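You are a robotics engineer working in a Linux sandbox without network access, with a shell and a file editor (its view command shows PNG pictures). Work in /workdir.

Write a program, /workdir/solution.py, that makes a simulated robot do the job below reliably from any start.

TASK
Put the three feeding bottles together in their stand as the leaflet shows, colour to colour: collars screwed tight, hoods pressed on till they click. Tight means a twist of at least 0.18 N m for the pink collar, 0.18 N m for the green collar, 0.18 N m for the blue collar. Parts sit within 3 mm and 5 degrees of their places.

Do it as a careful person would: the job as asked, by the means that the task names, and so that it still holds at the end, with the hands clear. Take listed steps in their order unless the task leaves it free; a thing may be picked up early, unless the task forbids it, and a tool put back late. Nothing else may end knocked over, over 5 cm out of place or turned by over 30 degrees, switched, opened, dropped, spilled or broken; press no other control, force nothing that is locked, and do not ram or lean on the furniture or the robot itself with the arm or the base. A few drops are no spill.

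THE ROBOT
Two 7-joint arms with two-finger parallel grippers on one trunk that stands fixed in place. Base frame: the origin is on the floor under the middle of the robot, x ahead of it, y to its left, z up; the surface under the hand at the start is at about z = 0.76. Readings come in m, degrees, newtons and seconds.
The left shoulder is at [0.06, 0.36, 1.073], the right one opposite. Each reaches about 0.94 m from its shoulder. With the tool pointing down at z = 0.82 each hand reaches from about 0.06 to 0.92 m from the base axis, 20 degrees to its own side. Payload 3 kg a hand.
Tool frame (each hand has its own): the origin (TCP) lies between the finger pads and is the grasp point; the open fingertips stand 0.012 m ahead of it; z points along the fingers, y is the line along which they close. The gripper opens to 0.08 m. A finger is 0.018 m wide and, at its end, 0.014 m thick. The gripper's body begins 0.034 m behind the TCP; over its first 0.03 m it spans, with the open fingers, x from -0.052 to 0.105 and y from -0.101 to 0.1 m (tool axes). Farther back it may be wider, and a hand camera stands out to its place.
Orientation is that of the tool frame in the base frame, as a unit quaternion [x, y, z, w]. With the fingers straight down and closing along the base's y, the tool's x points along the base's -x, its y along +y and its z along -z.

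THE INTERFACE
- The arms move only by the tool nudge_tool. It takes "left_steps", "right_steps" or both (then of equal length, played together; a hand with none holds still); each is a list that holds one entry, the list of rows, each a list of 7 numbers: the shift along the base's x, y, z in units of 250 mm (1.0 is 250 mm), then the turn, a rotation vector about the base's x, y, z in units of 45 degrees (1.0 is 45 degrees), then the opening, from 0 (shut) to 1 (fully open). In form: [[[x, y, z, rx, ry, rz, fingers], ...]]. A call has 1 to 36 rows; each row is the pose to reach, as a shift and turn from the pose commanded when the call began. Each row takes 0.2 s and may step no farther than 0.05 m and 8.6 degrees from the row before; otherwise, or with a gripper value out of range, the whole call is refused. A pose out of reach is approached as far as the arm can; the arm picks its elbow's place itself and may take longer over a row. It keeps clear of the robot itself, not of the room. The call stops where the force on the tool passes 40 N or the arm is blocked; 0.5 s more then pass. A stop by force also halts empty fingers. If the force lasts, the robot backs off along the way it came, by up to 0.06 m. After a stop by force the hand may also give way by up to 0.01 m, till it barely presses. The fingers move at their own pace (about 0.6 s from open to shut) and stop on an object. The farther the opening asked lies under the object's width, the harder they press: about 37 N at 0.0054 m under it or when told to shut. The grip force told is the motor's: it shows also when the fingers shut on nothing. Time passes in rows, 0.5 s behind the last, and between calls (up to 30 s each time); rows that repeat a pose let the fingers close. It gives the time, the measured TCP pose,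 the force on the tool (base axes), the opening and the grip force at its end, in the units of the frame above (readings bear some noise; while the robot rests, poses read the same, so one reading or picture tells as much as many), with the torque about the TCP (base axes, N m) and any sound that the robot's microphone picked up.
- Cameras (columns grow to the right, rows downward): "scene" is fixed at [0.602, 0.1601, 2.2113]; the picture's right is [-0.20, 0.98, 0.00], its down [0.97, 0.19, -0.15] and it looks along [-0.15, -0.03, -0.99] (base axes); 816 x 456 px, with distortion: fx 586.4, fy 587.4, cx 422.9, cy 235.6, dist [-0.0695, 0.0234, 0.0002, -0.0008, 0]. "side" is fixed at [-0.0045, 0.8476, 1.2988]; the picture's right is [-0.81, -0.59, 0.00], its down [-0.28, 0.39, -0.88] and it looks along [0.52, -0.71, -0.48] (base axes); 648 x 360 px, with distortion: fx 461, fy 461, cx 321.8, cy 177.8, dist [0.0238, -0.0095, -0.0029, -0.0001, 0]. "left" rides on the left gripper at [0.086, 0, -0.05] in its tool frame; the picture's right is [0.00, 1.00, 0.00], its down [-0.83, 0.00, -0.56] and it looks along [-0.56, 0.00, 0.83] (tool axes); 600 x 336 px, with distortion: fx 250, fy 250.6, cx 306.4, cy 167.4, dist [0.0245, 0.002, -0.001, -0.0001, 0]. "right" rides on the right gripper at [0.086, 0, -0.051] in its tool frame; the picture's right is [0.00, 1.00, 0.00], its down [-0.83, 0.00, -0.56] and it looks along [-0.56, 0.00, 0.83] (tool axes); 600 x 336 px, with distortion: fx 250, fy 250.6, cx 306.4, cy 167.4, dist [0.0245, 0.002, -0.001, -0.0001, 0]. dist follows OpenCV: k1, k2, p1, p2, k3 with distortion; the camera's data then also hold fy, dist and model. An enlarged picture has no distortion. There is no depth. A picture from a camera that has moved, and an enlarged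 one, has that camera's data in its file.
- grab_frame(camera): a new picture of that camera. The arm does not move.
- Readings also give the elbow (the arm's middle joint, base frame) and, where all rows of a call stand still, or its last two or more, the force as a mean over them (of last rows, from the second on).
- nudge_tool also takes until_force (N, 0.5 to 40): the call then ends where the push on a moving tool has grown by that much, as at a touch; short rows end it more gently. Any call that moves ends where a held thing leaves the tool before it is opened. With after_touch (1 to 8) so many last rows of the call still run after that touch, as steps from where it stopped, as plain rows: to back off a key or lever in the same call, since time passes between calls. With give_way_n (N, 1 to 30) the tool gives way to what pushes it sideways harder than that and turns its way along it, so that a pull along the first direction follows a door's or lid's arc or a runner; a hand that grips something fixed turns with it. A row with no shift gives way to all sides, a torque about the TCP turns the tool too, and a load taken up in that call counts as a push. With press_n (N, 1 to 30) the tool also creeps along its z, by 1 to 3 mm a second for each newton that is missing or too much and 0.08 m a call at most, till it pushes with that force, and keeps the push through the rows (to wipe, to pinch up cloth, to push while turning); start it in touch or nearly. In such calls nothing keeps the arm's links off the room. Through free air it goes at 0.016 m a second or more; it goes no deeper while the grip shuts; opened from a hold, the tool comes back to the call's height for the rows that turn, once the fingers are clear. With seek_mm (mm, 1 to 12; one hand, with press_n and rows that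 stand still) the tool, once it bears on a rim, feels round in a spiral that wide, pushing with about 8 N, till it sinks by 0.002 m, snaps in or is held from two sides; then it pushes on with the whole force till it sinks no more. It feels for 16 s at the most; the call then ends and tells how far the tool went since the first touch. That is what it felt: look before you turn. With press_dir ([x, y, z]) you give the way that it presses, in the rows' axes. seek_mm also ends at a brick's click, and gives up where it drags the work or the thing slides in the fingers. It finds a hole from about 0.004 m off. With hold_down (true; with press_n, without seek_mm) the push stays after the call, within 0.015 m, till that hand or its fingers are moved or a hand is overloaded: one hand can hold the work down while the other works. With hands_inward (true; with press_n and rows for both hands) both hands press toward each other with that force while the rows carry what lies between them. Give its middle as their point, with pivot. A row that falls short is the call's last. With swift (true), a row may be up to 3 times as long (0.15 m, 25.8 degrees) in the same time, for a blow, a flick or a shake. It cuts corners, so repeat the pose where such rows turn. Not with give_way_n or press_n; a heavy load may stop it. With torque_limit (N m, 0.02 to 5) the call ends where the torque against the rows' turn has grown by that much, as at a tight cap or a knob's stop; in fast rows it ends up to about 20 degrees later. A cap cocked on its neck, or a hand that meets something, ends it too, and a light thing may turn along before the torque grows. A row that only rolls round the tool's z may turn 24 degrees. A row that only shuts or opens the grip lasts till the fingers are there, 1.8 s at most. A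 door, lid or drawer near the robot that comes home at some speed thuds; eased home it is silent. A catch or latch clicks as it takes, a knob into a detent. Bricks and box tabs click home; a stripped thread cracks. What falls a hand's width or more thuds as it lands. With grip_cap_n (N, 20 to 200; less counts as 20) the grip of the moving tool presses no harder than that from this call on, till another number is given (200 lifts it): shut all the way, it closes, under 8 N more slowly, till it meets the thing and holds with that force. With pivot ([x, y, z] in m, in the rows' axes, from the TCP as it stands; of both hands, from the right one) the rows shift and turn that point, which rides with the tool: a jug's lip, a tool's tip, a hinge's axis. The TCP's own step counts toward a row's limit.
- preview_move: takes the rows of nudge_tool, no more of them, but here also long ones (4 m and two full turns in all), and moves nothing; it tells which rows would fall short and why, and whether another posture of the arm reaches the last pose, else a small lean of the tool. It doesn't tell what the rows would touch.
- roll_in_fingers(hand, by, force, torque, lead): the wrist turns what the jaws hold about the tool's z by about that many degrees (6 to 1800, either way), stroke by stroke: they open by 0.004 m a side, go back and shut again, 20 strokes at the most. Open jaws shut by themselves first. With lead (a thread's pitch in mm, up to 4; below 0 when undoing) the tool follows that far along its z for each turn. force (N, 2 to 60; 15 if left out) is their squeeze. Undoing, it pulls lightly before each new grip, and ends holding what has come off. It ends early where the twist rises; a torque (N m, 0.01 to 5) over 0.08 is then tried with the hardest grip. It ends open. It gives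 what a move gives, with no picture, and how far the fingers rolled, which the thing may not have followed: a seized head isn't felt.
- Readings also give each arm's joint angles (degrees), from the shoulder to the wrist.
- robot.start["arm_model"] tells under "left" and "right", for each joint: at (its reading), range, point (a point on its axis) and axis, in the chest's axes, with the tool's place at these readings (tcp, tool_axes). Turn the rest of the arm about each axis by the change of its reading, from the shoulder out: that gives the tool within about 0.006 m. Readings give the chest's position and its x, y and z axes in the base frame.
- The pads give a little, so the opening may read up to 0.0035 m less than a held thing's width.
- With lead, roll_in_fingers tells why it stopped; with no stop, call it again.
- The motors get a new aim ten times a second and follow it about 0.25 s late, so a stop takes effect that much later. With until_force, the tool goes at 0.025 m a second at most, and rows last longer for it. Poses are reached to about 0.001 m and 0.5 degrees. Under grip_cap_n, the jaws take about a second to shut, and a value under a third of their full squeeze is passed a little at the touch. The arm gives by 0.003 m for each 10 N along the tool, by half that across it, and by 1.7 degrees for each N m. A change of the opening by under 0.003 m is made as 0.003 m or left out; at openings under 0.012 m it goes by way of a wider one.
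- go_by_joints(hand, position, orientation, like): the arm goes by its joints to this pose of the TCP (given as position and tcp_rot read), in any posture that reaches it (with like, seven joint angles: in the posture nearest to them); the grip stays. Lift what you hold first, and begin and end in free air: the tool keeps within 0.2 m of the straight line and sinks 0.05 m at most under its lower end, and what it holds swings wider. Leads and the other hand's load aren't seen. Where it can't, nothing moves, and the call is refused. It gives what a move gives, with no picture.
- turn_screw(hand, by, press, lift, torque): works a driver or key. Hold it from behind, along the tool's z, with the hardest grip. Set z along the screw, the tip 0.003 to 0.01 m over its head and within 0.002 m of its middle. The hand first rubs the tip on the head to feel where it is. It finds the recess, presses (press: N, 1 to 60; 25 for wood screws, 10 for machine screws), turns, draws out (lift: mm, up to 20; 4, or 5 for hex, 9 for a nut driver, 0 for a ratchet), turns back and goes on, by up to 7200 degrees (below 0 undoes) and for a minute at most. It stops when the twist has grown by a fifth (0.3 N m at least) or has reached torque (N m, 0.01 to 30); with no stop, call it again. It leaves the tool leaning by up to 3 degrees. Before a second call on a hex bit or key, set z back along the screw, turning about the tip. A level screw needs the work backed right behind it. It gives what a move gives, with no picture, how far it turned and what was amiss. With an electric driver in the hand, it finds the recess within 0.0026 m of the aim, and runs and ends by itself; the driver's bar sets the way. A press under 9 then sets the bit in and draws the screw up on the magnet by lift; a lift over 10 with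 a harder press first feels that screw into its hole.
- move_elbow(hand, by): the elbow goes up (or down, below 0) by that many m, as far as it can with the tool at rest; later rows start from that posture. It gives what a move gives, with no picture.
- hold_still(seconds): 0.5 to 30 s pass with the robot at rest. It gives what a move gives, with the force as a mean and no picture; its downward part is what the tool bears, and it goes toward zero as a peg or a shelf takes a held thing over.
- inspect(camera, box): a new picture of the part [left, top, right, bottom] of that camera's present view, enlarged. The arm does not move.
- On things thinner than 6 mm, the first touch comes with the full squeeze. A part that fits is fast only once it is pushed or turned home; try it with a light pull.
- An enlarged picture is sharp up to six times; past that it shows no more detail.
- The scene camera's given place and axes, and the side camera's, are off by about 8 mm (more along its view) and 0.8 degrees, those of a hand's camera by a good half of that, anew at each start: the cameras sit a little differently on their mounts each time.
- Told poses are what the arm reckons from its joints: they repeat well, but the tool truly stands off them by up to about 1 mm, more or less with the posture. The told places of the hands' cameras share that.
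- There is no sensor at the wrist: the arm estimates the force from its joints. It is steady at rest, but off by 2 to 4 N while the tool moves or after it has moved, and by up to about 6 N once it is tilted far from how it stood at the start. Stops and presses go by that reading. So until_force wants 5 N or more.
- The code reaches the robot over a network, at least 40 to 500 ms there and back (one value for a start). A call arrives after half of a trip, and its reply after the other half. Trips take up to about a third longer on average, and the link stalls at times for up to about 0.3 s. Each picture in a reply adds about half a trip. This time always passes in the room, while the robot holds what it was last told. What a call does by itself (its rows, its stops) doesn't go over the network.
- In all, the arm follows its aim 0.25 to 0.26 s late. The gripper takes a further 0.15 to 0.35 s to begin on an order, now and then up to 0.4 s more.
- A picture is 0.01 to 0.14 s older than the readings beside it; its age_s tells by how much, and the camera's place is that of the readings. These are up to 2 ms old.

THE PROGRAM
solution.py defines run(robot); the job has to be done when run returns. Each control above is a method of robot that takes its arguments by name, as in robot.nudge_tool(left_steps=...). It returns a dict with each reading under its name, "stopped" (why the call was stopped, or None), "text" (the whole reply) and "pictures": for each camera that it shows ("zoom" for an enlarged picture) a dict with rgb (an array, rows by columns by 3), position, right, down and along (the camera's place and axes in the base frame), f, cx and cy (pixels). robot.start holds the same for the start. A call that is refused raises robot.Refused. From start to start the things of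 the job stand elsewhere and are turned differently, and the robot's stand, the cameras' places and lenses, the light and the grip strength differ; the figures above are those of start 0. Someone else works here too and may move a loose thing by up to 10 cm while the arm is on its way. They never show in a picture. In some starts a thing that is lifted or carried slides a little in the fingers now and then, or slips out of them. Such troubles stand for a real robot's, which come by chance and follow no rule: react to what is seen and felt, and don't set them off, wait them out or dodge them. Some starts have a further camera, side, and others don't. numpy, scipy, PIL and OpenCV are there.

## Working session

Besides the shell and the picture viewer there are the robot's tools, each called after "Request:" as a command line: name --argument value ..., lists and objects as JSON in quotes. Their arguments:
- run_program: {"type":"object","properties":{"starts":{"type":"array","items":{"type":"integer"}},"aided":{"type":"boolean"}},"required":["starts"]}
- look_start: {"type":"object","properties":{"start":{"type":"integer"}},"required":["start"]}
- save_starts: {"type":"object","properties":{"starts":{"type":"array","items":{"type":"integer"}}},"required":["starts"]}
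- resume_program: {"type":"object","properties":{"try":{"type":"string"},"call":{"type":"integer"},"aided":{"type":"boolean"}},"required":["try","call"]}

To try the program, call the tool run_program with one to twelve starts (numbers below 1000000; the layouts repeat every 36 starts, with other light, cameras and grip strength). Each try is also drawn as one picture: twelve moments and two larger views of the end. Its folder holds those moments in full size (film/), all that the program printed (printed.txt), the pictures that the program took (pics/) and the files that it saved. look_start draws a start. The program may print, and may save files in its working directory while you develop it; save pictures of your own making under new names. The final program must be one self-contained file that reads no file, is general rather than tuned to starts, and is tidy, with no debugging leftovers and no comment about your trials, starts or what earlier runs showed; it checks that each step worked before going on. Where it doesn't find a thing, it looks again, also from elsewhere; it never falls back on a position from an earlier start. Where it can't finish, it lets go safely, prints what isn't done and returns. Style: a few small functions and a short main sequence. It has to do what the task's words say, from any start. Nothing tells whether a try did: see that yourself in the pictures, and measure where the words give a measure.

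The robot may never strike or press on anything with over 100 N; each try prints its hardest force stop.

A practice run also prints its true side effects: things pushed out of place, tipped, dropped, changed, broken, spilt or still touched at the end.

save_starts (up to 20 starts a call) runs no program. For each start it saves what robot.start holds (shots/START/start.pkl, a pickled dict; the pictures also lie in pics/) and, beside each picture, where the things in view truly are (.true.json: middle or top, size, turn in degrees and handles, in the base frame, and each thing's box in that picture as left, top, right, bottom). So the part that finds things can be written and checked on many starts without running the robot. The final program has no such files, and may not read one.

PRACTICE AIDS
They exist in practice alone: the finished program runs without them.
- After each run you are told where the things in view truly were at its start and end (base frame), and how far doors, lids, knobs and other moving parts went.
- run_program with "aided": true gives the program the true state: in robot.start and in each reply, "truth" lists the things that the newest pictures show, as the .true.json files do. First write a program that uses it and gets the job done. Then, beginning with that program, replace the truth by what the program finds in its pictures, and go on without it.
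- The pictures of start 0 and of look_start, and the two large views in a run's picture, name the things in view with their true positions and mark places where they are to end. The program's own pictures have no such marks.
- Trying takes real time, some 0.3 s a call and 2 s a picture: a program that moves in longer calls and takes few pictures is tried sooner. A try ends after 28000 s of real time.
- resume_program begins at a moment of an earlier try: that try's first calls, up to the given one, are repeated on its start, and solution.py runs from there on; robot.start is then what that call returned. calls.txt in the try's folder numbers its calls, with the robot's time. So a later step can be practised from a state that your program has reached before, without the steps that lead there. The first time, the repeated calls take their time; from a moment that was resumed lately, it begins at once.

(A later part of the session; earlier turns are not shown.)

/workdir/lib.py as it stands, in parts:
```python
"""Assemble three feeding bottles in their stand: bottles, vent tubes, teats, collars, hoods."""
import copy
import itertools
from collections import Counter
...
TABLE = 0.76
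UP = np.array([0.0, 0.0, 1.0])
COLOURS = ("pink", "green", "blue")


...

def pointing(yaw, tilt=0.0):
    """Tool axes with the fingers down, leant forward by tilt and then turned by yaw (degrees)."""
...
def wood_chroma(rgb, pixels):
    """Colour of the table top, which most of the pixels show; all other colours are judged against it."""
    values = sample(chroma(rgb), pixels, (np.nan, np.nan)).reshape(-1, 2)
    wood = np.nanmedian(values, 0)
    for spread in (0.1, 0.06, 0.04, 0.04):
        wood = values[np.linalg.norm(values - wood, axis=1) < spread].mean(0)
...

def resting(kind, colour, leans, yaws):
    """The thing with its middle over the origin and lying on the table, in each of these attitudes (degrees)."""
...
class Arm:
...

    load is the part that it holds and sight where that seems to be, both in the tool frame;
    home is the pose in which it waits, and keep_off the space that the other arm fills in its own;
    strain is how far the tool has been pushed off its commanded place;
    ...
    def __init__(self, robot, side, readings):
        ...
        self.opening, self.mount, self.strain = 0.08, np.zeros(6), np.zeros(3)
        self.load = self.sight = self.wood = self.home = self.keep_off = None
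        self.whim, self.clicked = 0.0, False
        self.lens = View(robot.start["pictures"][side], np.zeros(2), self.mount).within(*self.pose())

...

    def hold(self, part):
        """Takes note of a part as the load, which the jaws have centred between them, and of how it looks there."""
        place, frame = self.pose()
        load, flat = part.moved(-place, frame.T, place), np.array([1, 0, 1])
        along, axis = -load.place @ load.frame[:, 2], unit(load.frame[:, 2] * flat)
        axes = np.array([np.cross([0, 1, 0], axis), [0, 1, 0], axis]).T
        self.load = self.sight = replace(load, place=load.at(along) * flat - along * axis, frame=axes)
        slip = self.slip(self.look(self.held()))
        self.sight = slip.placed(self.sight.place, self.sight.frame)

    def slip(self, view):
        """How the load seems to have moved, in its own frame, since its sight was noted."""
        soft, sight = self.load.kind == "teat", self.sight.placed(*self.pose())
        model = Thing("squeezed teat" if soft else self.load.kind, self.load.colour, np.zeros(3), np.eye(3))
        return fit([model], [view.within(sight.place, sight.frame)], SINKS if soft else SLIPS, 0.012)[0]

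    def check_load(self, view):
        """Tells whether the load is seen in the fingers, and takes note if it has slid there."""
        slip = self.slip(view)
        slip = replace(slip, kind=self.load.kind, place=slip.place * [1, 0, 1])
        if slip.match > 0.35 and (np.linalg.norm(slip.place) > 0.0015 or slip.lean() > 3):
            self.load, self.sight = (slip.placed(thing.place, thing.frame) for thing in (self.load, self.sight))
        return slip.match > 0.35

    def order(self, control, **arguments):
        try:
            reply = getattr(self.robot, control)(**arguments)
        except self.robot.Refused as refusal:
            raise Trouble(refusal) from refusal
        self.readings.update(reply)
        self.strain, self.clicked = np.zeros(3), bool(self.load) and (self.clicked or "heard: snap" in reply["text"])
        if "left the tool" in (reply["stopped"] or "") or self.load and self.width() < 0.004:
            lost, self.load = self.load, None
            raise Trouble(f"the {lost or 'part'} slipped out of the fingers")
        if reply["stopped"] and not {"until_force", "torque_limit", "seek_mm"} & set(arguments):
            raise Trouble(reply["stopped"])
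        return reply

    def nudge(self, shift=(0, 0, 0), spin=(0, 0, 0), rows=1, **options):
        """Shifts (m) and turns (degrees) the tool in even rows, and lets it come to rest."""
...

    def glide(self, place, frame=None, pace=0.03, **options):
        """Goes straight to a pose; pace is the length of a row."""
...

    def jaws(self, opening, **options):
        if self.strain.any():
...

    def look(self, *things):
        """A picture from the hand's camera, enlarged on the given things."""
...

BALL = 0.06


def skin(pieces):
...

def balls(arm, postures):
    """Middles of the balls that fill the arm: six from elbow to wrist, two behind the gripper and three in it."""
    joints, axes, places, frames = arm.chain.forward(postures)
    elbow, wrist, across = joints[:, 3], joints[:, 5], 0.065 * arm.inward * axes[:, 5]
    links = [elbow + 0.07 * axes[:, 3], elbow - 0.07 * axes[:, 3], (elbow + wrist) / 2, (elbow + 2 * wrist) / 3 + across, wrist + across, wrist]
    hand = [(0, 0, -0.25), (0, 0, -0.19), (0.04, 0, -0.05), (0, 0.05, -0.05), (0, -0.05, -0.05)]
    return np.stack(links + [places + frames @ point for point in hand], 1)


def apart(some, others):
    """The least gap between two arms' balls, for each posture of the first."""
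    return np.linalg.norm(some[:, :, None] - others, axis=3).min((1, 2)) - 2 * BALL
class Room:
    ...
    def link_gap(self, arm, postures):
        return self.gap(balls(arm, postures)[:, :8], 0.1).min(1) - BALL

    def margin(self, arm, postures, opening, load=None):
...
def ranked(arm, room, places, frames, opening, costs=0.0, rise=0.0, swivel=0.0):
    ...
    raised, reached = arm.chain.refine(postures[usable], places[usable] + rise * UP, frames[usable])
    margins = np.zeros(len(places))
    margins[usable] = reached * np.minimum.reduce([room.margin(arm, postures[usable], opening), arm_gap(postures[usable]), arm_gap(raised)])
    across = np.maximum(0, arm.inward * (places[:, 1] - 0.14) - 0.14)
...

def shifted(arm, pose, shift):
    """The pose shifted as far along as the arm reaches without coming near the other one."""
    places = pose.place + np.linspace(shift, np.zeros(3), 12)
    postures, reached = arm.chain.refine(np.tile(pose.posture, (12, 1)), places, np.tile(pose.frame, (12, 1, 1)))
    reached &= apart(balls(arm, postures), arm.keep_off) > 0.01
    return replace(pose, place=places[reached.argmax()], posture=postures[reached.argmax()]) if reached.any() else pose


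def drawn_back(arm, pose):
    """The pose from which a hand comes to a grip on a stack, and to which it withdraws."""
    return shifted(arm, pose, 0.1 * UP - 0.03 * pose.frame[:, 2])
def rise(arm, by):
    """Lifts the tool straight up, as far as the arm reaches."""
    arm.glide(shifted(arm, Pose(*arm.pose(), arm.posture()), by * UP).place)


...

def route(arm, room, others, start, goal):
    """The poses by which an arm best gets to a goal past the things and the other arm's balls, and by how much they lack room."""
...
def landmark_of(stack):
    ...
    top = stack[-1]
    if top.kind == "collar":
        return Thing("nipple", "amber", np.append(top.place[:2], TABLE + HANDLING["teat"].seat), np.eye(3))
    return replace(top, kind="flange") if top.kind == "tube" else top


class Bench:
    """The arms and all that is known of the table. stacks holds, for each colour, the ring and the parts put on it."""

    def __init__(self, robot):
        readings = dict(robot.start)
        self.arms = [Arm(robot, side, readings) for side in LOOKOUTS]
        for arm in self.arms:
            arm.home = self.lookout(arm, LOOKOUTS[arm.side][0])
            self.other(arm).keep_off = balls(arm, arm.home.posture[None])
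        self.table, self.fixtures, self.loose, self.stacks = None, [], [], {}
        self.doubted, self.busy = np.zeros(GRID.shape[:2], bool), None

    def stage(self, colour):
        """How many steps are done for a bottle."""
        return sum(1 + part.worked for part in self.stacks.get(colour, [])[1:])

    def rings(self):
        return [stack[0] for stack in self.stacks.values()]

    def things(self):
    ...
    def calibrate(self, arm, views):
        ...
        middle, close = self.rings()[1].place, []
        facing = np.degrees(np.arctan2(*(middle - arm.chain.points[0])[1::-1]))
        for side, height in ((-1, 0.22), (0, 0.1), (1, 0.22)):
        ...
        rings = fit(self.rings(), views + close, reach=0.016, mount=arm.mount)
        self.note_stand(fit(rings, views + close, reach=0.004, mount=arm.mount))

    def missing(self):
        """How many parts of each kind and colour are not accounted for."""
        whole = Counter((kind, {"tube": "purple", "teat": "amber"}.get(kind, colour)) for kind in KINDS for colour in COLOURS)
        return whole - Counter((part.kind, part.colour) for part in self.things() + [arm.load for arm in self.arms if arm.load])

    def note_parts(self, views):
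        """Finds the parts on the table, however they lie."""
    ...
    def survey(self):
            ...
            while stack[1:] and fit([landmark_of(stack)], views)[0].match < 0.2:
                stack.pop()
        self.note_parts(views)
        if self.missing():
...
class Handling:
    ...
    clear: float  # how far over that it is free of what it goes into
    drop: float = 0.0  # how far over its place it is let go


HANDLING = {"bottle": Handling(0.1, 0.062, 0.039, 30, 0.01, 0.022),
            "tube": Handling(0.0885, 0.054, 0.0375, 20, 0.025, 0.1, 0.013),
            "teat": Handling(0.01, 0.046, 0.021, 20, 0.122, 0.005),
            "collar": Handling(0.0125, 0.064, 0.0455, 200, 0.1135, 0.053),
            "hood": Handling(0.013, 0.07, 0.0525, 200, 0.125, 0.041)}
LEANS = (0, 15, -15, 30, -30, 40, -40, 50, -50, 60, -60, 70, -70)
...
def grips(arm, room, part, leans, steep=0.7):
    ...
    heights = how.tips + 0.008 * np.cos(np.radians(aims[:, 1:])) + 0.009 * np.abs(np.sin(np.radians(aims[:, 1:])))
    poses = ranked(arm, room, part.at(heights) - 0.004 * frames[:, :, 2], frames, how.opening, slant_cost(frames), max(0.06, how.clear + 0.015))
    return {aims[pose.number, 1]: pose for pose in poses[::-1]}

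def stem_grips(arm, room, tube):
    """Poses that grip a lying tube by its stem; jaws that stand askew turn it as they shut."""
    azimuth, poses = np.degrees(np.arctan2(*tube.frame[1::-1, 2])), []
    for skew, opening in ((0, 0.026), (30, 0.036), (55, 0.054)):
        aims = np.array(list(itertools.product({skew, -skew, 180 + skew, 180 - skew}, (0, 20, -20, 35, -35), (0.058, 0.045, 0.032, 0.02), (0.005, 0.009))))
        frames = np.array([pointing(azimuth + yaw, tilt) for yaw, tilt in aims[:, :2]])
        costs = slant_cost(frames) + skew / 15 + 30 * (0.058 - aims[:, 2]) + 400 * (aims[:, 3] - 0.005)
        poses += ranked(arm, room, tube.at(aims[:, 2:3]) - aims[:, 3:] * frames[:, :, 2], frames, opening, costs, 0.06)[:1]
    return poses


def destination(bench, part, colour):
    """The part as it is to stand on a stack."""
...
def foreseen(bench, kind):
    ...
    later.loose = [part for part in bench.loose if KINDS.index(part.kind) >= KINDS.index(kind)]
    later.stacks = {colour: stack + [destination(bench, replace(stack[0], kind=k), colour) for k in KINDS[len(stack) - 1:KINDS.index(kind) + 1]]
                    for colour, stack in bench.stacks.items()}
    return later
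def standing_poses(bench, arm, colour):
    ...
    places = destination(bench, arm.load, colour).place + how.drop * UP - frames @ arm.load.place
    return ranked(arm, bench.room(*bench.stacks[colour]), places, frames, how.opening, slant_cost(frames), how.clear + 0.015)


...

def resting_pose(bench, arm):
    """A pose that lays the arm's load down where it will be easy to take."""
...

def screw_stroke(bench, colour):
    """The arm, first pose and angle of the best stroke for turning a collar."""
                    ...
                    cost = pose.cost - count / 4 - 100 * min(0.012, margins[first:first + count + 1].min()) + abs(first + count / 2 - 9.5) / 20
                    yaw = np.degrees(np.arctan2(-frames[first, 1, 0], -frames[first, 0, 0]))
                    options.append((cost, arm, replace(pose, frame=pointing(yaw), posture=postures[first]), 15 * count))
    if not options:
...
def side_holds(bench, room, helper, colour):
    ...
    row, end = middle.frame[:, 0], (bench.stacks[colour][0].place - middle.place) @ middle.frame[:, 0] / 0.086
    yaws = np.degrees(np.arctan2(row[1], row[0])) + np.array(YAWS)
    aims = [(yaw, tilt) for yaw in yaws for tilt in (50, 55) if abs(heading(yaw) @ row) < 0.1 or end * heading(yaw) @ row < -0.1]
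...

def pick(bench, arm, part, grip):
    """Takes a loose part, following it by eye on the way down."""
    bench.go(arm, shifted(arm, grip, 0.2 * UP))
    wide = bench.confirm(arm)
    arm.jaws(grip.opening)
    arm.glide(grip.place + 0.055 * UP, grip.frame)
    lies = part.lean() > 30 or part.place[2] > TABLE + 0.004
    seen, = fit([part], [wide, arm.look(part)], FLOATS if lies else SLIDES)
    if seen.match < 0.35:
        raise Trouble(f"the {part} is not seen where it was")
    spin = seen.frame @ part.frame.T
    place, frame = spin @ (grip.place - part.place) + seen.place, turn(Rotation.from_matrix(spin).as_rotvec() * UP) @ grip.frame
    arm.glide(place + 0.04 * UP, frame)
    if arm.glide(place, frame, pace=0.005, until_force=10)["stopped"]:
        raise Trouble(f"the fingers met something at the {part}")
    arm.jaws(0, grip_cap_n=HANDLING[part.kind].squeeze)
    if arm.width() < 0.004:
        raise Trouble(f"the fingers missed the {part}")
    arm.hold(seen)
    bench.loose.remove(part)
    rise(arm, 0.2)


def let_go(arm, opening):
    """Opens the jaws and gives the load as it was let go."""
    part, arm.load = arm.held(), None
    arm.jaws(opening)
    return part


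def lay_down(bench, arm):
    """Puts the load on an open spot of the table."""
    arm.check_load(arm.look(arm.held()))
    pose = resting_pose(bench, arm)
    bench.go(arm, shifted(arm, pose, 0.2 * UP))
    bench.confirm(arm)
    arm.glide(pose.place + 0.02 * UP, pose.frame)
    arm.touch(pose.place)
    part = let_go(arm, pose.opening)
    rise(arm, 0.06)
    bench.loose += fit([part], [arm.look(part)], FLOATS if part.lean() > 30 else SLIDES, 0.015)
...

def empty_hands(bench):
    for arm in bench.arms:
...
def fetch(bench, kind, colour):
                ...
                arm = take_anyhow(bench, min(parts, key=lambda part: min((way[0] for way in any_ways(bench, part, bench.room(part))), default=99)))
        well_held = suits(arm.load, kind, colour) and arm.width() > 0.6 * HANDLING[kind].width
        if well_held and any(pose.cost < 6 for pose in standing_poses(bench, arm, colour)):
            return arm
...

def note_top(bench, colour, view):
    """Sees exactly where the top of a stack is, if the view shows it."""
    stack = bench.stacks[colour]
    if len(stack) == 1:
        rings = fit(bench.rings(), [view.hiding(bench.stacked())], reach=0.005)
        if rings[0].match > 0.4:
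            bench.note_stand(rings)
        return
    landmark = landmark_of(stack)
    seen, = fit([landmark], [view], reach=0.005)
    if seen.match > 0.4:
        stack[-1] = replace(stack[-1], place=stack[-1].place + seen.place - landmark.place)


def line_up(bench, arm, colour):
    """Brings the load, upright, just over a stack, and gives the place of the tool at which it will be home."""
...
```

```bash
cd /workdir && python3 - <<'E'
import re
def sub(f, a, b, n=1):
    p='src/'+f+'.py'; s=open(p).read(); assert s.count(a)>=1, (f,a[:60]); assert n==0 or s.count(a)==n,(f,a[:60],s.count(a)); open(p,'w').write(s.replace(a,b))
def between(f, a, b, new):
    p='src/'+f+'.py'; s=open(p).read(); i=s.index(a); j=s.index(b,i) if b else len(s); open(p,'w').write(s[:i]+new+s[j:])
open('ed.py','w').write('''def sub(f, a, b, n=1):
    p='src/'+f+'.py'; s=open(p).read(); assert s.count(a)>=1, (f,a[:60]); assert n==0 or s.count(a)==n,(f,a[:60],s.count(a)); open(p,'w').write(s.replace(a,b))
def between(f, a, b, new):
    p='src/'+f+'.py'; s=open(p).read(); i=s.index(a); j=s.index(b,i) if b else len(s); open(p,'w').write(s[:i]+new+s[j:])
''')
sub('a_head','import copy\n','import contextlib\nimport copy\n')
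sub('a_head','UP = np.array([0.0, 0.0, 1.0])\n','UP = np.array([0.0, 0.0, 1.0])\nLEVEL = np.array([1.0, 1.0, 0.0])\n')
sub('a_head','def pointing(','def azimuth(direction):\n    return np.degrees(np.arctan2(direction[1], direction[0]))\n\n\ndef pointing(')
sub('c_view','''    values = sample(chroma(rgb), pixels, (np.nan, np.nan)).reshape(-1, 2)
    wood = np.nanmedian(values, 0)
''','''    values = sample(np.dstack([chroma(rgb), np.float32(rgb.max(2))]), pixels, (np.nan,) * 3).reshape(-1, 3)
    values = values[values[:, 2] <= max(235, np.nanpercentile(values[:, 2], 20)), :2]
    wood = np.median(values, 0)
''')
between('d_find','def resting(',None,'''def resting(kind, colour, leans, yaws, floor=TABLE):
    """The thing with its middle over the origin and lying on a floor, in each of these attitudes (degrees)."""
    things = [Thing(kind, colour, np.zeros(3), Rotation.from_euler("ZY", angles, degrees=True).as_matrix())
              for angles in itertools.product(yaws, leans)]
    return [replace(t, place=np.append(-t.middle()[:2], floor - np.vstack(t.pieces())[:, 2].min())) for t in things]


def find(views, attitudes, allowed, freedom=SLIDES, tries=6, height=None):
    """Fits of a thing at the likeliest allowed places, either way round; the best first."""
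    seen = overhead(views, attitudes[0].colour, height or attitudes[0].middle()[2])
    scores = np.array([likeness(seen, attitude) for attitude in attitudes])
    peaks, found = scores.max(0) * allowed, []
    for _ in range(tries):
        if peaks.max() > 0.12:
            row, column = np.unravel_index(peaks.argmax(), peaks.shape)
            best = scores[:, row, column].argmax()
            for k in {best, (best + len(attitudes) // 2) % len(attitudes)} if attitudes[0].colour in COLOURS else {best}:
                found += fit([replace(attitudes[k], place=attitudes[k].place + np.append(GRID[row, column], 0))], views, freedom, 0.014)
            cv2.circle(peaks, (int(column), int(row)), 8, 0, -1)
    return sorted(found, key=lambda thing: -thing.match)


def overlap(one, other):
    """The share of the smaller of two things' footprints that lies in the larger."""
    masks = [footprint(thing, GRID.shape[:2], CORNER) for thing in (one, other)]
    return (masks[0] * masks[1]).sum() / max(1, min(mask.sum() for mask in masks))
''')
# ---- arm
sub('f_arm','    load is the part that it holds and sight where that seems to be, both in the tool frame;\n','    load is the part that it holds, in the tool frame, and swings tells that it was taken lying, so that it may pivot in the jaws;\n')
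sub('f_arm','''        self.load = self.sight = self.wood = self.home = self.keep_off = None
        self.whim, self.clicked = 0.0, False
''','''        self.load = self.wood = self.home = self.keep_off = None
        self.whim, self.clicked, self.swings = 0.0, False, False
''')
between('f_arm','    def hold(self','    def nudge(','''    def hold(self, part):
        """Takes note of a part as the load, which the jaws have centred between them."""
        place, frame = self.pose()
        load, flat = part.moved(-place, frame.T, place), np.array([1, 0, 1])
        along, axis = -load.place @ load.frame[:, 2], unit(load.frame[:, 2] * flat)
        axes = np.array([np.cross([0, 1, 0], axis), [0, 1, 0], axis]).T
        self.load, self.swings = replace(load, place=load.at(along) * flat - along * axis, frame=axes), 30 < part.lean() < 150

    def check_load(self, view):
        """Takes note if the load has sunk or swung in the jaws, and tells whether it is known how it sits there."""
        load, view = self.load, view.within(*self.pose())
        model = replace(load, kind="squeezed teat") if load.kind == "teat" else load
        if not self.swings:
            seen, = fit([replace(model, place=np.zeros(3), frame=np.eye(3))], [view.within(load.place, load.frame)], SINKS, 0.012)
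            if seen.match > 0.4 and seen.place[2] * self.held().frame[2, 2] < -0.0015:
                self.load = replace(load, place=load.at(seen.place[2] - 0.001))
            return True
        down = -self.pose()[1][2] * [1, 0, 1]
        guesses = [model.moved(drop * down, turn([0, angle, 0]), np.zeros(3)) for drop in (0, 0.007) for angle in np.radians(range(-60, 61, 15))]
        fits = [fit([guess], [view], SLIPS, 0.012)[0] for guess in guesses]
        swung = [np.degrees(np.arccos(min(1, seen.frame[:, 2] @ load.frame[:, 2]))) for seen in fits]
        seen, angle = max(zip(fits, swung), key=lambda pair: pair[0].match - 0.003 * pair[1])
        if seen.match > 0.55 and (angle > 4 or np.linalg.norm(seen.place - load.place) > 0.003):
            self.load = replace(seen, kind=load.kind, place=seen.place * [1, 0, 1])
        return seen.match > 0.55

    def order(self, control, **arguments):
        reply = getattr(self.robot, control)(**arguments)
        self.readings.update(reply)
        self.strain, self.clicked = np.zeros(3), bool(self.load) and (self.clicked or "heard: snap" in reply["text"])
        if "left the tool" in (reply["stopped"] or "") or self.load and self.width() < 0.004:
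            lost, self.load = self.load, None
            raise Trouble(f"the {lost or 'part'} slipped out of the fingers")
        if reply["stopped"] and not {"until_force", "torque_limit", "seek_mm"} & set(arguments):
            raise Trouble(reply["stopped"])
        return reply

''')
between('f_arm','    def glide(','    def jaws(','''    def glide(self, place, frame=None, pace=0.02, **options):
        """Goes straight to a pose; pace is the length of a row."""
        now, axes = self.pose()
        spin = Rotation.from_matrix((axes if frame is None else frame) @ axes.T).as_rotvec(degrees=True)
        rows = max(np.linalg.norm(place - now) / pace, np.linalg.norm(spin) / 7, 1)
        reply = self.nudge(place - now, spin, min(35, int(np.ceil(rows))), **options)
        if not reply["stopped"] and np.linalg.norm(self.pose()[0] - place) > 0.007:
            raise Trouble("the arm fell short of its aim")
        return reply

    def touch(self, place):
        """Goes gently toward a place; tells whether something was met on the way."""
        return bool(self.glide(place, pace=0.005, until_force=7)["stopped"])

    def press(self, force, turn_by=0, rows=6, shift=(0, 0, 0), **options):
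        """Pushes straight down with a force, turning about the vertical meanwhile; the next other move takes the push off."""
        self.strain = np.zeros(3)
        reply = self.nudge(shift, turn_by * UP, rows, press_n=force, press_dir=[0, 0, -1], **options)
        if not reply["stopped"]:
            self.strain = 0.00065 * max(0, self.read("contact_force")[2]) * UP
        return reply

''')
between('f_arm','    def swing(','    def look(','''    def swing(self, pose):
        """Goes to a pose by the joints; tells whether the robot knew a way."""
        with contextlib.suppress(self.robot.Refused):
            return bool(self.order("go_by_joints", hand=self.side, position=pose.place.tolist(), like=np.degrees(pose.posture).tolist(),
                                   orientation=Rotation.from_matrix(pose.frame).as_quat().tolist()))
        return False

''')
# ---- room
between('g_room','def balls(','def apart(','''def balls(arm, postures):
    """Middles of the balls that fill the arm: six from elbow to wrist, two behind the gripper, three in it, four at the shoulder."""
    joints, axes, places, frames = arm.chain.forward(postures)
    shoulder, elbow, wrist, across = joints[:, 1], joints[:, 3], joints[:, 5], 0.065 * arm.inward * axes[:, 5]
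    links = [elbow + 0.07 * axes[:, 3], elbow - 0.07 * axes[:, 3], (elbow + wrist) / 2, (elbow + 2 * wrist) / 3 + across, wrist + across, wrist]
    hand = [(0, 0, -0.25), (0, 0, -0.19), (0.04, 0, -0.05), (0, 0.05, -0.05), (0, -0.05, -0.05)]
    base = [shoulder + 0.07 * axes[:, 1], shoulder - 0.07 * axes[:, 1], (shoulder + elbow) / 2, shoulder - 0.12 * UP]
    return np.stack(links + [places + frames @ point for point in hand] + base, 1)


''')
sub('g_room','BALL = 0.06\n','BALL = 0.06\nPOST = np.array([-0.18, 0.0])\n')
sub('g_room','''        return self.gap(balls(arm, postures)[:, :8], 0.1).min(1) - BALL
''','''        links = balls(arm, postures)[:, :8]
        return np.min([self.gap(links, 0.1), links[..., 2] - TABLE, np.linalg.norm(links[..., :2] - POST, axis=2) - 0.03], (0, 2)) - BALL
''')
sub('g_room','''    margins = np.zeros(len(places))
''','''    reached &= np.abs(raised - postures[usable]).max(1) < 0.3 + 5 * rise
    margins = np.zeros(len(places))
''')
between('g_room','def shifted(','def drawn_back(','''def shifted(arm, pose, shift):
    """The pose shifted as far along as the arm reaches without a jump and without coming near the other one."""
    places = pose.place + np.linspace(np.zeros(3), shift, 12)
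    postures, reached = arm.chain.refine(np.tile(pose.posture, (12, 1)), places, np.tile(pose.frame, (12, 1, 1)))
    jumps = np.abs(np.diff(postures, axis=0, prepend=pose.posture[None])).max(1) > 0.4
    good = np.flatnonzero(reached & (jumps.cumsum() == 0) & (apart(balls(arm, postures), arm.keep_off) > 0.01))
    return replace(pose, place=places[good[-1]], posture=postures[good[-1]]) if len(good) else pose


''')
sub('g_room','''    arm.glide(shifted(arm, Pose(*arm.pose(), arm.posture()), by * UP).place)
''','''    arm.nudge(shifted(arm, Pose(*arm.pose(), arm.posture()), by * UP).place - arm.pose()[0], rows=1 + int(by / 0.025))
''')
between('g_room','def route(',None,'''def strays(arm, postures):
    """Whether the tool leaves the straight line by more than the robot allows in a move by the joints."""
    places = arm.chain.forward(postures)[2]
    line = np.linspace(places[0], places[-1], 24)
    return np.linalg.norm(places[:, None] - line, axis=2).min(1).max() > 0.18 or places[:, 2].min() < line[:, 2].min() - 0.04


def route(arm, room, others, start, goal, skip=0):
    """The poses by which an arm best gets to a goal past the things and the other arm's balls, and by how much they lack room."""
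    ways = []
    for way in itertools.islice(detours(arm, start, goal), skip, None):
        legs = [np.linspace(a.posture, b.posture, 24) for a, b in zip([start, *way], way)]
        gaps = np.minimum(room.margin(arm, np.vstack(legs), arm.width(), arm.load), apart(balls(arm, np.vstack(legs)), others))
        wanted = np.minimum(0.025, np.minimum(gaps[0] + 0.004 * np.arange(len(gaps)), gaps[-1] + 0.004 * np.arange(len(gaps))[::-1]))
        cost = (wanted - gaps).max() + sum(0.002 + 0.015 * strays(arm, leg) for leg in legs)
        ways.append((cost, way, min(0, gaps[0], gaps[-1]) - gaps.min()))
        if cost < 0.007:
            break
    return min(ways, key=lambda option: option[0])[1:]


def travel(arm, other, room, goal):
    """Goes to a pose in free air, by another way if the robot refuses one."""
    for skip in (0, 1, 5):
        way, lack = route(arm, room, balls(other, other.posture()[None]), Pose(*arm.pose(), arm.posture()), goal, skip)
        if lack <= 0.004 and all(arm.swing(pose) for pose in way):
            return
    raise Trouble("there is no free way for the arm")
''')
E
grep -n "SLIPS\|SINKS" src/*.py; python3 -c "
import truth,numpy as np
s=truth.start(0); print(np.round(s['arm_model']['left']['point'],3), np.round(s['arm_model']['left']['axis'],2))"
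```

```text
src/c_view.py:117:SLIPS = (0.005, 0.001, 0.005, 0, 0.1, 0)
src/c_view.py:118:SINKS = (0, 0.001, 0.005, 0, 0, 0)
src/f_arm.py:52:            seen, = fit([replace(model, place=np.zeros(3), frame=np.eye(3))], [view.within(load.place, load.frame)], SINKS, 0.012)
src/f_arm.py:58:        fits = [fit([guess], [view], SLIPS, 0.012)[0] for guess in guesses]
[[0.06  0.36  0.   ]
 [0.06  0.36  0.   ]
 [0.039 0.368 0.315]
 [0.112 0.331 0.321]
 [0.424 0.177 0.138]
 [0.424 0.177 0.138]
 [0.503 0.138 0.032]] [[ 0.    0.   -1.  ]
 [ 0.36  0.93  0.  ]
 [ 0.07 -0.03 -1.  ]
 [ 0.45  0.89  0.01]
 [-0.69  0.34  0.64]
 [ 0.44  0.9   0.  ]
 [-0.   -0.    1.  ]]
```

```bash
cd /workdir && python3 - <<'E'
from ed import *
sub('h_bench','''    if top.kind == "collar":
        return Thing("nipple", "amber", np.append(top.place[:2], TABLE + HANDLING["teat"].seat), np.eye(3))
    return replace(top, kind="flange") if top.kind == "tube" else top
''','''    if top.kind == "collar":
        return Thing("nipple", "amber", np.append(top.place[:2], TABLE + HANDLING["teat"].seat), np.eye(3))
    return replace(top, kind="flange") if top.kind == "tube" else top


def seated(kind, stack):
    """The part of a kind that belongs on a stack, in its place over the ring."""
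    ring = stack[0]
    return Thing(kind, TINTS.get(kind, ring.colour), np.append(ring.place[:2], TABLE + HANDLING[kind].seat), np.eye(3))


def seen_bottle(stack, views):
    """A stack's bottle, upright or leaning in its ring, whichever fits best; match is that of the top of the stack."""
    bottle, landmark, pivot = seated("bottle", stack), landmark_of(stack), stack[0].at(0.021)
    landmark, best = replace(landmark, place=np.append(pivot[:2], landmark.place[2])), replace(bottle, match=0.0)
    for lean in (0, 7, 14, 21):
        for yaw in np.linspace(0, 360, max(1, lean), endpoint=False):
            seen, = fit([landmark.moved(0, turn(np.radians(lean) * heading(yaw)), pivot)], views)
            if seen.match > (max(0.5, best.match + 0.1) if lean else 0):
                best = replace(bottle.moved(0, aligning(UP, unit(seen.middle() - pivot)), pivot), match=seen.match)
        if best.match > 0.55:
            break
    return best
''')
sub('h_bench','RESTS = ','TINTS = {"tube": "purple", "teat": "amber"}\nRESTS = ')
sub('h_bench','{"tube": "purple", "teat": "amber"}.get(kind, colour)','TINTS.get(kind, colour)')
sub('h_bench','facing = np.degrees(np.arctan2(*(middle - arm.chain.points[0])[1::-1]))','facing = azimuth(middle - arm.chain.points[0])')
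sub('h_bench','''        self.note_stand(fit(rings, views + close, reach=0.004, mount=arm.mount))
''','''        rings = fit(rings, views + close, reach=0.004, mount=arm.mount)
        if rings[0].match < 0.85 - 0.2 * arm.whim:
            arm.mount[:] = 0
            raise Trouble("the looks at the stand do not agree")
        self.note_stand(rings)
''')
between('h_bench','    def note_parts(',None,'''    def search(self, views, allowed, floor=TABLE, least=0.4):
        """Finds missing parts that rest on a floor, however they lie."""
        found = []
        for (kind, colour), count in self.missing().items():
            known = [piece for thing in self.things() if thing.colour == colour for piece in thing.pieces()]
            fits, rest = [], [view.hiding(known) for view in views]
            for lean in RESTS[kind]:
                if sum(part.match > 0.85 for part in fits) < count:
                    attitudes = resting(kind, colour, [lean], range(0, 360, 10) if lean % 180 else [0], floor)
                    fits += find(rest, attitudes, allowed, FLOATS if lean % 180 or floor > TABLE else SLIDES)
            found += fits
        for part in sorted(found, key=lambda part: -part.match):
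            if (part.kind, part.colour) in self.missing() and part.match > least:
                if all(overlap(part, other) < 0.3 for other in self.loose if other.colour == part.colour):
                    self.loose.append(part)

    def note_parts(self, views):
        self.loose = []
        self.search([view.hiding(self.stacked()) for view in views], self.open_table())

    def note_stacks(self, views):
        """Forgets the parts that are no longer seen on their stacks, and notes how the bottles stand."""
        for colour, stack in self.stacks.items():
            while stack[1:] and (bottle := seen_bottle(stack, views)).match < 0.2:
                if stack.pop().kind == "bottle":
                    break
            self.leaning[colour] = bottle if stack[1:] and bottle.lean() > 4.5 else None

    def note_perched(self, views):
        """Finds parts that have fallen on the stand or a stack; one that has fallen right into its place counts as put on."""
        for stack in self.stacks.values():
            home = seated(KINDS[min(4, len(stack) - 1)], stack)
            if (home.kind, home.colour) not in self.missing() or len(stack) > 5:
                continue
            if home.kind == "bottle":
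                stack.append(home)
                continue
            model = replace(home, kind="flange") if home.kind == "tube" else home
            part, = fit([replace(model, place=home.place + 0.005 * UP)], views, FLOATS, 0.015)
            off = np.abs(part.middle() - model.middle())
            sits = (off < (0.007, 0.007, 0.02)).all() and part.lean() < 20 if home.kind == "collar" else (off < 0.003).all() and part.lean() < 8
            if part.match > 0.65 and sits and home.kind != "hood":
                stack.append(replace(home, place=home.place + off[2] * (home.kind == "collar") * UP))
            elif part.match > 0.5:
                self.loose.append(replace(part, kind=home.kind))
        self.note_stacks(views)
        near = np.linalg.norm(GRID - self.rings()[1].place[:2], axis=2) < 0.16
        for floor, allowed in ((0.012, near | self.open_table()), (0.032, near), (0.127, near)):
            self.search(views, allowed, TABLE + floor, 0.5)

    def survey(self):
        """Finds all things anew; where some are missing, it looks from more places."""
        views = self.overview(LOOKOUTS)
        self.note_furniture(sum(views.values(), []))
        for arm in self.arms[::-1]:
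            if not arm.mount.any():
                self.calibrate(arm, views[arm])
        views = sum(views.values(), [])
        self.note_furniture(views)
        self.note_stacks(views)
        self.note_parts(views)
        if self.missing() or self.arms[0].whim:
            views += sum(self.overview(FURTHER_LOOKOUTS).values(), [])
            self.note_parts(views)
        if self.missing():
            self.note_perched(views)

    def confirm(self, arm):
        """A wide look from where the arm is, to see that no part lies near it where none is known; a spot is doubted only once."""
        view = arm.look()
        rest = view.hiding([piece for thing in self.things() for piece in thing.pieces()])
        near = cv2.erode(np.uint8(self.open_table()), np.ones((11, 11))) * (np.linalg.norm(GRID - arm.pose()[0][:2], axis=2) < 0.22)
        maps = [overhead([rest], colour, TABLE) for colour in (*COLOURS, "purple", "amber")]
        visible = sample(rest.clear, rest.project(np.dstack([GRID, np.full(GRID.shape[:2], TABLE)])))
        maps[-1] -= 1.3 * cv2.blur(maps[-1], (25, 25)) / (cv2.blur(visible, (25, 25)) + 0.05)
        strange = np.any([cv2.blur(np.float32(near * seen), (5, 5)) > 0.3 for seen in maps], 0) & ~self.doubted
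        if strange.any():
            self.doubted |= cv2.dilate(np.uint8(strange), np.ones((9, 9))) > 0
            raise Trouble("something on the table has moved")
        return view
''')
sub('h_bench','self.table, self.fixtures, self.loose, self.stacks = None, [], [], {}','self.table, self.fixtures, self.loose, self.stacks, self.leaning = None, [], [], {}, {}')
sub('h_bench','''stacks holds, for each colour, the ring and the parts put on it."""''','''

    stacks holds, for each colour, the ring and the parts put on it, and leaning the bottle if it leans in its ring;
    busy is the step in hand, and doubted maps the spots where something unknown was seen.
    """''')
sub('h_bench','table. \n','table.\n')
sub('h_bench','''                if stack.pop().kind == "bottle":
                    break
''','''                stack.pop()
''')
# ---- plan
between('i_plan','def stem_grips(','def destination(','''def stem_grips(arm, room, tube):
    """Poses that grip a lying tube by its stem; jaws that stand askew turn it as they shut."""
    poses = []
    for skew, opening, heights in ((0, 0.026, (0.058, 0.045, 0.032, 0.02)), (30, 0.036, (0.048, 0.035, 0.022)), (55, 0.054, (0.036, 0.028))):
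        aims = np.array(list(itertools.product({skew, -skew, 180 + skew, 180 - skew}, (0, 20, -20, 35, -35), heights, (0.005, 0.009))))
        frames = np.array([pointing(azimuth(tube.frame[:, 2]) + yaw, tilt) for yaw, tilt in aims[:, :2]])
        costs = slant_cost(frames) + skew / 15 + 30 * (0.058 - aims[:, 2]) + 400 * (aims[:, 3] - 0.005)
        poses += ranked(arm, room, tube.at(aims[:, 2:3]) - aims[:, 3:] * frames[:, :, 2], frames, opening, costs, 0.06)[:1]
    return poses


''')
sub('i_plan','''later.stacks = {colour: stack + [destination(bench, replace(stack[0], kind=k), colour) for k in KINDS[len(stack) - 1:KINDS.index(kind) + 1]]
                    for colour, stack in bench.stacks.items()}''','''later.stacks = {colour: stack + [seated(k, stack) for k in KINDS[len(stack) - 1:KINDS.index(kind) + 1]] for colour, stack in bench.stacks.items()}''')
sub('i_plan','slant_cost(frames), how.clear + 0.015)\n','slant_cost(frames), how.clear + 0.03)\n')
sub('i_plan','max(0.06, how.clear + 0.015)','max(0.06, how.clear + 0.03)')
between('i_plan','def resting_pose(','def screw_stroke(','''def settled(part):
    """The part as it will come to rest on the table."""
    lean = min(RESTS[part.kind], key=lambda rest: abs(rest - part.lean()))
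    rest, = resting(part.kind, part.colour, [lean], [azimuth(part.frame[:, 2])])
    return replace(rest, place=rest.place + part.middle() * LEVEL)


def resting_slant(load, opening):
    """The lean of the hand and its height at which it best sets a load down: upright if that can be, else lying."""
    options = []
    for tilt in range(-70, 71):
        part, hand = load.placed(np.zeros(3), pointing(0, tilt)), np.vstack(hand_shape(opening)) @ pointing(0, tilt)[2]
        low = np.vstack(part.pieces())[:, 2].min() - 0.001
        drop = max(0, 0.006 + low - hand.min())
        misfit = min(((part.lean() - rest) / 20) ** 2 + rest / 9 for rest in RESTS[load.kind])
        options.append((misfit + 200 * drop + abs(tilt) / 400, tilt, TABLE + drop - low))
    return min(options)[1:]


def resting_pose(bench, arm):
    """A pose that lays the arm's load down where it will be easy to take."""
    load, opening, options = arm.load, min(0.08, arm.width() + 0.018), []
    tilt, z = resting_slant(load, opening)
    frames, rest = np.array([pointing(yaw, tilt) for yaw in range(0, 360, 45)]), settled(load.placed(np.zeros(3), pointing(0, tilt)))
    radius, lies = np.linalg.norm((np.vstack(rest.pieces()) - rest.middle())[:, :2], axis=1).max(), rest.lean() > 30
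    later, colour = foreseen(bench, load.kind), load.colour if load.colour in COLOURS else bench.rings()[1].colour
    for spot in itertools.islice(open_spots(bench, radius, 0.13 if load.kind == "hood" else 0), 8):
        poses = ranked(arm, bench.room(), np.c_[spot - (frames @ load.middle())[:, :2], np.full(8, z)], frames, opening, rise=0.06)
        for pose in poses[:6 if lies else 1]:
            ways = direct_ways(later, settled(load.placed(pose.place, pose.frame)), colour)
            options.append((0.3 * pose.cost + (ways[0][0] if ways else 20), pose))
        if options and min(cost for cost, _ in options) < (3.3 if lies else 0.7):
            break
    if not options:
        raise Trouble(f"there is no room to put the {load} down")
    return min(options, key=lambda option: option[0])[1]


''')
sub('i_plan','yaw = np.degrees(np.arctan2(-frames[first, 1, 0], -frames[first, 0, 0]))\n                    options.append((cost, arm, replace(pose, frame=pointing(yaw), posture','options.append((cost, arm, replace(pose, frame=pointing(azimuth(-frames[first, :, 0])), posture')
sub('i_plan','yaws = np.degrees(np.arctan2(row[1], row[0])) + np.array(YAWS)','yaws = azimuth(row) + np.array(YAWS)')
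# ---- skills
between('j_skills','def pick(','def empty_hands(','''def pick(bench, arm, part, grip):
    """Takes a loose part, following it by eye on the way down."""
    bench.go(arm, shifted(arm, grip, 0.2 * UP))
    wide = bench.confirm(arm)
    arm.jaws(grip.opening)
    arm.glide(grip.place + 0.055 * UP, grip.frame)
    close, lies = arm.look(part), 30 < part.lean() < 150 or np.vstack(part.pieces())[:, 2].min() > TABLE + 0.004
    seen, = fit(fit([part], [wide, close], FLOATS if lies else SLIDES), [close], reach=0.005)
    if seen.match < 0.35:
        raise Trouble(f"the {part} is not seen where it was")
    spin = seen.frame @ part.frame.T
    place, frame = spin @ (grip.place - part.place) + seen.place, turn(Rotation.from_matrix(spin).as_rotvec() * UP) @ grip.frame
    arm.glide(place + 0.04 * UP, frame)
    if arm.glide(place, frame, pace=0.005, until_force=10)["stopped"]:
        raise Trouble(f"the fingers met something at the {part}")
    arm.jaws(0, grip_cap_n=HANDLING[part.kind].squeeze)
    if arm.width() < 0.004:
        raise Trouble(f"the fingers missed the {part}")
    arm.hold(seen)
    bench.loose.remove(part)
    rise(arm, 0.2)
    arm.check_load(arm.look())


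def let_go(arm, opening):
    """Opens the jaws and gives the load as it was let go."""
    part, arm.load = arm.held(), None
    arm.jaws(opening)
    return part


def lay_down(bench, arm):
    """Puts the load on an open spot of the table."""
    pose = resting_pose(bench, arm)
    bench.go(arm, shifted(arm, pose, 0.2 * UP))
    planned = arm.held()
    arm.check_load(bench.confirm(arm))
    if abs(arm.held().lean() - planned.lean()) > 15:
        raise Trouble(f"the {arm.load} has swung in the fingers")
    if not arm.touch(pose.place) if arm.glide(pose.place + 0.035 * UP, pose.frame) else 0:
        pass
    part = settled(let_go(arm, pose.opening))
    rise(arm, 0.06)
    bench.loose += fit([part], [arm.look(part)], reach=0.015)
    rise(arm, 0.14)


''')
sub('j_skills','''    if not arm.touch(pose.place) if arm.glide(pose.place + 0.035 * UP, pose.frame) else 0:
        pass
''','''    arm.glide(pose.place + 0.035 * UP, pose.frame)
    arm.touch(pose.place)
''')
sub('j_skills','''        well_held = suits(arm.load, kind, colour) and arm.width() > 0.6 * HANDLING[kind].width
        if well_held and any''','''        well_held = suits(arm.load, kind, colour) and arm.width() > 0.6 * HANDLING[kind].width and (kind == "tube" or not arm.swings)
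        if well_held and any''')
between('j_skills','def note_top(','def verify(','''def note_top(bench, colour, view):
    """Sees exactly where the top of a stack is."""
    stack = bench.stacks[colour]
    known = [landmark_of(stack)] if stack[1:] else bench.rings()
    seen = fit(known, [view if stack[1:] else view.hiding(bench.stacked())], reach=0.005)
    if seen[0].match < 0.4:
        raise Trouble(f"the {stack[-1]} is not seen where it was")
    if stack[1:]:
        stack[-1] = replace(stack[-1], place=stack[-1].place + seen[0].place - known[0].place)
    else:
        bench.note_stand(seen)


def line_up(bench, arm, colour):
    """Brings the load, upright, just over a stack."""
    how, poses = HANDLING[arm.load.kind], standing_poses(bench, arm, colour)
    if not poses:
        raise Trouble(f"the {arm.load} cannot be brought to the {colour} bottle")
    bench.go(arm, shifted(arm, poses[0], (how.clear + 0.07) * UP))
    view = bench.confirm(arm)
    for rounds in range(4):
        if not arm.check_load(view) or arm.held().lean() > 15:
            break
        frame = aligning(arm.held().frame[:, 2], UP) @ arm.pose()[1]
        place = destination(bench, arm.load, colour).place - frame @ arm.load.place
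        if rounds and np.linalg.norm((place - arm.pose()[0]) * LEVEL) < 0.004:
            return arm.glide(place + (how.clear + 0.008) * UP, frame)
        arm.glide(place + (how.clear + 0.025) * UP, frame)
        view = arm.look(arm.held(), *(bench.rings() if arm.load.kind == "bottle" else [landmark_of(bench.stacks[colour])]))
        note_top(bench, colour, view)
    raise Trouble(f"the {arm.load} does not stay put in the fingers")


def excess(arm):
    """How far the load stands over its seat."""
    return arm.held().place[2] - TABLE - HANDLING[arm.load.kind].seat


def lower(arm):
    """Lowers the load till it is in its place, or for a collar on its thread; where it catches, it is felt in."""
    kind, how = arm.load.kind, HANDLING[arm.load.kind]
    arm.touch(arm.pose()[0] - (excess(arm) - (how.drop or -0.003)) * UP)
    if excess(arm) > how.enough:
        arm.check_load(arm.look(arm.held()))
    if excess(arm) > how.enough and kind == "collar":
        for angle in (-20, 20):
            arm.press(12, angle)
    if excess(arm) > how.enough and kind not in TINTS:
        arm.press(10, seek_mm=5)
    if excess(arm) > how.enough:
        raise Trouble(f"the {arm.load} does not go home")


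def snap(arm, ring):
    """Presses the hood in hand down till it clicks, keeping it over the ring's middle."""
    for force in (24, 27, 30, 30):
        arm.press(force, rows=10, shift=(ring.place - arm.held().place) * LEVEL, torque_limit=2)
        if arm.clicked:
            return
    raise Trouble(f"the {arm.load} did not click")


''')
between('j_skills','''    stack[-1] = replace(stack[-1], place=stack[-1].place + shift)''',None,'''    if seen.match < 0.4 or np.linalg.norm(shift) > 0.005:
        raise Trouble(f"the {stack.pop()} does not sit right on the {colour} bottle")
    stack[-1] = replace(stack[-1], place=stack[-1].place + shift)


def add(kind, bench, colour):
    """Puts the next part on a stack."""
    arm = fetch(bench, kind, colour)
    line_up(bench, arm, colour)
    lower(arm)
    stack = bench.stacks[colour]
    if kind == "hood":
        snap(arm, stack[0])
    part = let_go(arm, HANDLING[kind].opening)
    stack.append(destination(bench, part, colour) if kind not in ("collar", "hood") else seated(kind, stack))
    if kind == "collar":
        stack[-1].place[2] = part.place[2]
    rise(arm, 0.08)
    if kind != "collar":
        verify(bench, arm, colour)


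def straighten(bench, colour):
    """Sets a bottle upright that leans in its ring."""
    stack, bottle = bench.stacks[colour], bench.leaning[colour]
    height = max(0.108, np.vstack([piece for part in stack for piece in part.pieces()])[:, 2].max() - TABLE - 0.042)
    room, frames = bench.room(*stack), [bottle.frame @ pointing(yaw) for yaw in YAWS]
    ways = [(pose.cost, arm, pose) for arm in bench.arms for pose in ranked(arm, room, [bottle.at(height)] * len(YAWS), frames, 0.072, rise=0.1)]
    if not ways:
        raise Trouble(f"no hand can get at the {bottle}")
    _, arm, grip = min(ways, key=lambda way: way[0])
    bench.go(arm, shifted(arm, grip, 0.1 * bottle.frame[:, 2]))
    arm.jaws(grip.opening)
    arm.touch(grip.place)
    arm.jaws(0, grip_cap_n=30)
    arm.glide(seated("bottle", stack).at(height + 0.001), aligning(bottle.frame[:, 2], UP) @ grip.frame, pace=0.004, until_force=20)
    arm.jaws(grip.opening)
    rise(arm, 0.1)
    raise Trouble(f"the {bottle} leant in its ring")
''')
sub('i_plan','''    drop: float = 0.0''','''    enough: float  # how far over that it may stop and still have gone in
    drop: float = 0.0''')
sub('i_plan','0.01, 0.022)','0.01, 0.022, 0.012)'); sub('i_plan','0.025, 0.1, 0.013)','0.025, 0.1, 0.025, 0.013)'); sub('i_plan','0.122, 0.005)','0.122, 0.005, 0.003)')
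sub('i_plan','0.1135, 0.053)','0.1135, 0.053, 0.0095)'); sub('i_plan','0.125, 0.041)','0.125, 0.041, 0.0055)')
sub('k_screw','''            arm.glide(place + 0.03 * (UP if arm.load else -frame[:, 2]))''','''            arm.nudge(0.03 * (UP if arm.load else -frame[:, 2]), rows=3)''')
between('m_main','def recover(',None,'''def recover(bench):
    """Takes the hands out of the work, looks at the table anew and puts down what they hold."""
    withdraw(bench)
    bench.survey()
    empty_hands(bench)


def jobs(bench, troubles):
    """The next step for each bottle, as far as it has not failed too often; the earliest in the leaflet's order first."""
    return sorted(job for job in zip(map(bench.stage, COLOURS), COLOURS) if job[0] < len(STEPS) and troubles[job] < 6)


def work(bench, troubles):
    """Does the leaflet's steps in their order, each for all three bottles, going by what is seen to be done."""
    if not bench.busy and troubles[None] < 4:
        make_room(bench)
    while jobs(bench, troubles):
        bench.busy = stage, colour = jobs(bench, troubles)[0]
        list(STEPS.values())[stage](bench, colour)


def run(robot):
    bench, troubles = Bench(robot), Counter()
    for _ in range(30):
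        try:
            recover(bench)
            for colour in COLOURS:
                if bench.leaning[colour] and troubles[colour] < 3:
                    troubles[colour] += 1
                    straighten(bench, colour)
            if not jobs(bench, troubles):
                break
            work(bench, troubles)
        except (Trouble, robot.Refused) as trouble:
            print(f"Trouble: {trouble}.")
            troubles[bench.busy] += 1
            for arm in bench.arms:
                arm.whim = 0.5 * (troubles[bench.busy] - 1)
    for step in (withdraw, empty_hands, withdraw):
        with contextlib.suppress(Trouble, robot.Refused):
            step(bench)
    for colour in COLOURS:
        for name in list(STEPS)[bench.stage(colour):][:1]:
            print(f"Not done: the {colour} bottle lacks its {name} and all that comes after.")
''')
E
./build.sh lib.py && python3 -c "import lib"; sed -n '/^def verify/,/^def add/p' lib.py
```

```text
def verify(bench, arm, colour):
    """Looks at the part last put on a stack."""
    stack = bench.stacks[colour]
    landmark = landmark_of(stack)
    top = np.append(landmark.place[:2], np.vstack(landmark.pieces())[:, 2].max())
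    aims = np.array(list(itertools.product(YAWS, (0, 0.04, 0.08))))
    places = [top + 0.08 * UP - back * heading(yaw) for yaw, back in aims]
    for pose in ranked(arm, bench.room(), places, [pointing(yaw) for yaw in aims[:, 0]], arm.opening, 10 * aims[:, 1])[:1]:
        bench.go(arm, pose)
    seen, = fit([landmark], [arm.look(landmark)])
    shift = seen.place - landmark.place
    if seen.match < 0.4 or np.linalg.norm(shift) > 0.005:
        raise Trouble(f"the {stack.pop()} does not sit right on the {colour} bottle")
    stack[-1] = replace(stack[-1], place=stack[-1].place + shift)


def add(kind, bench, colour):
```

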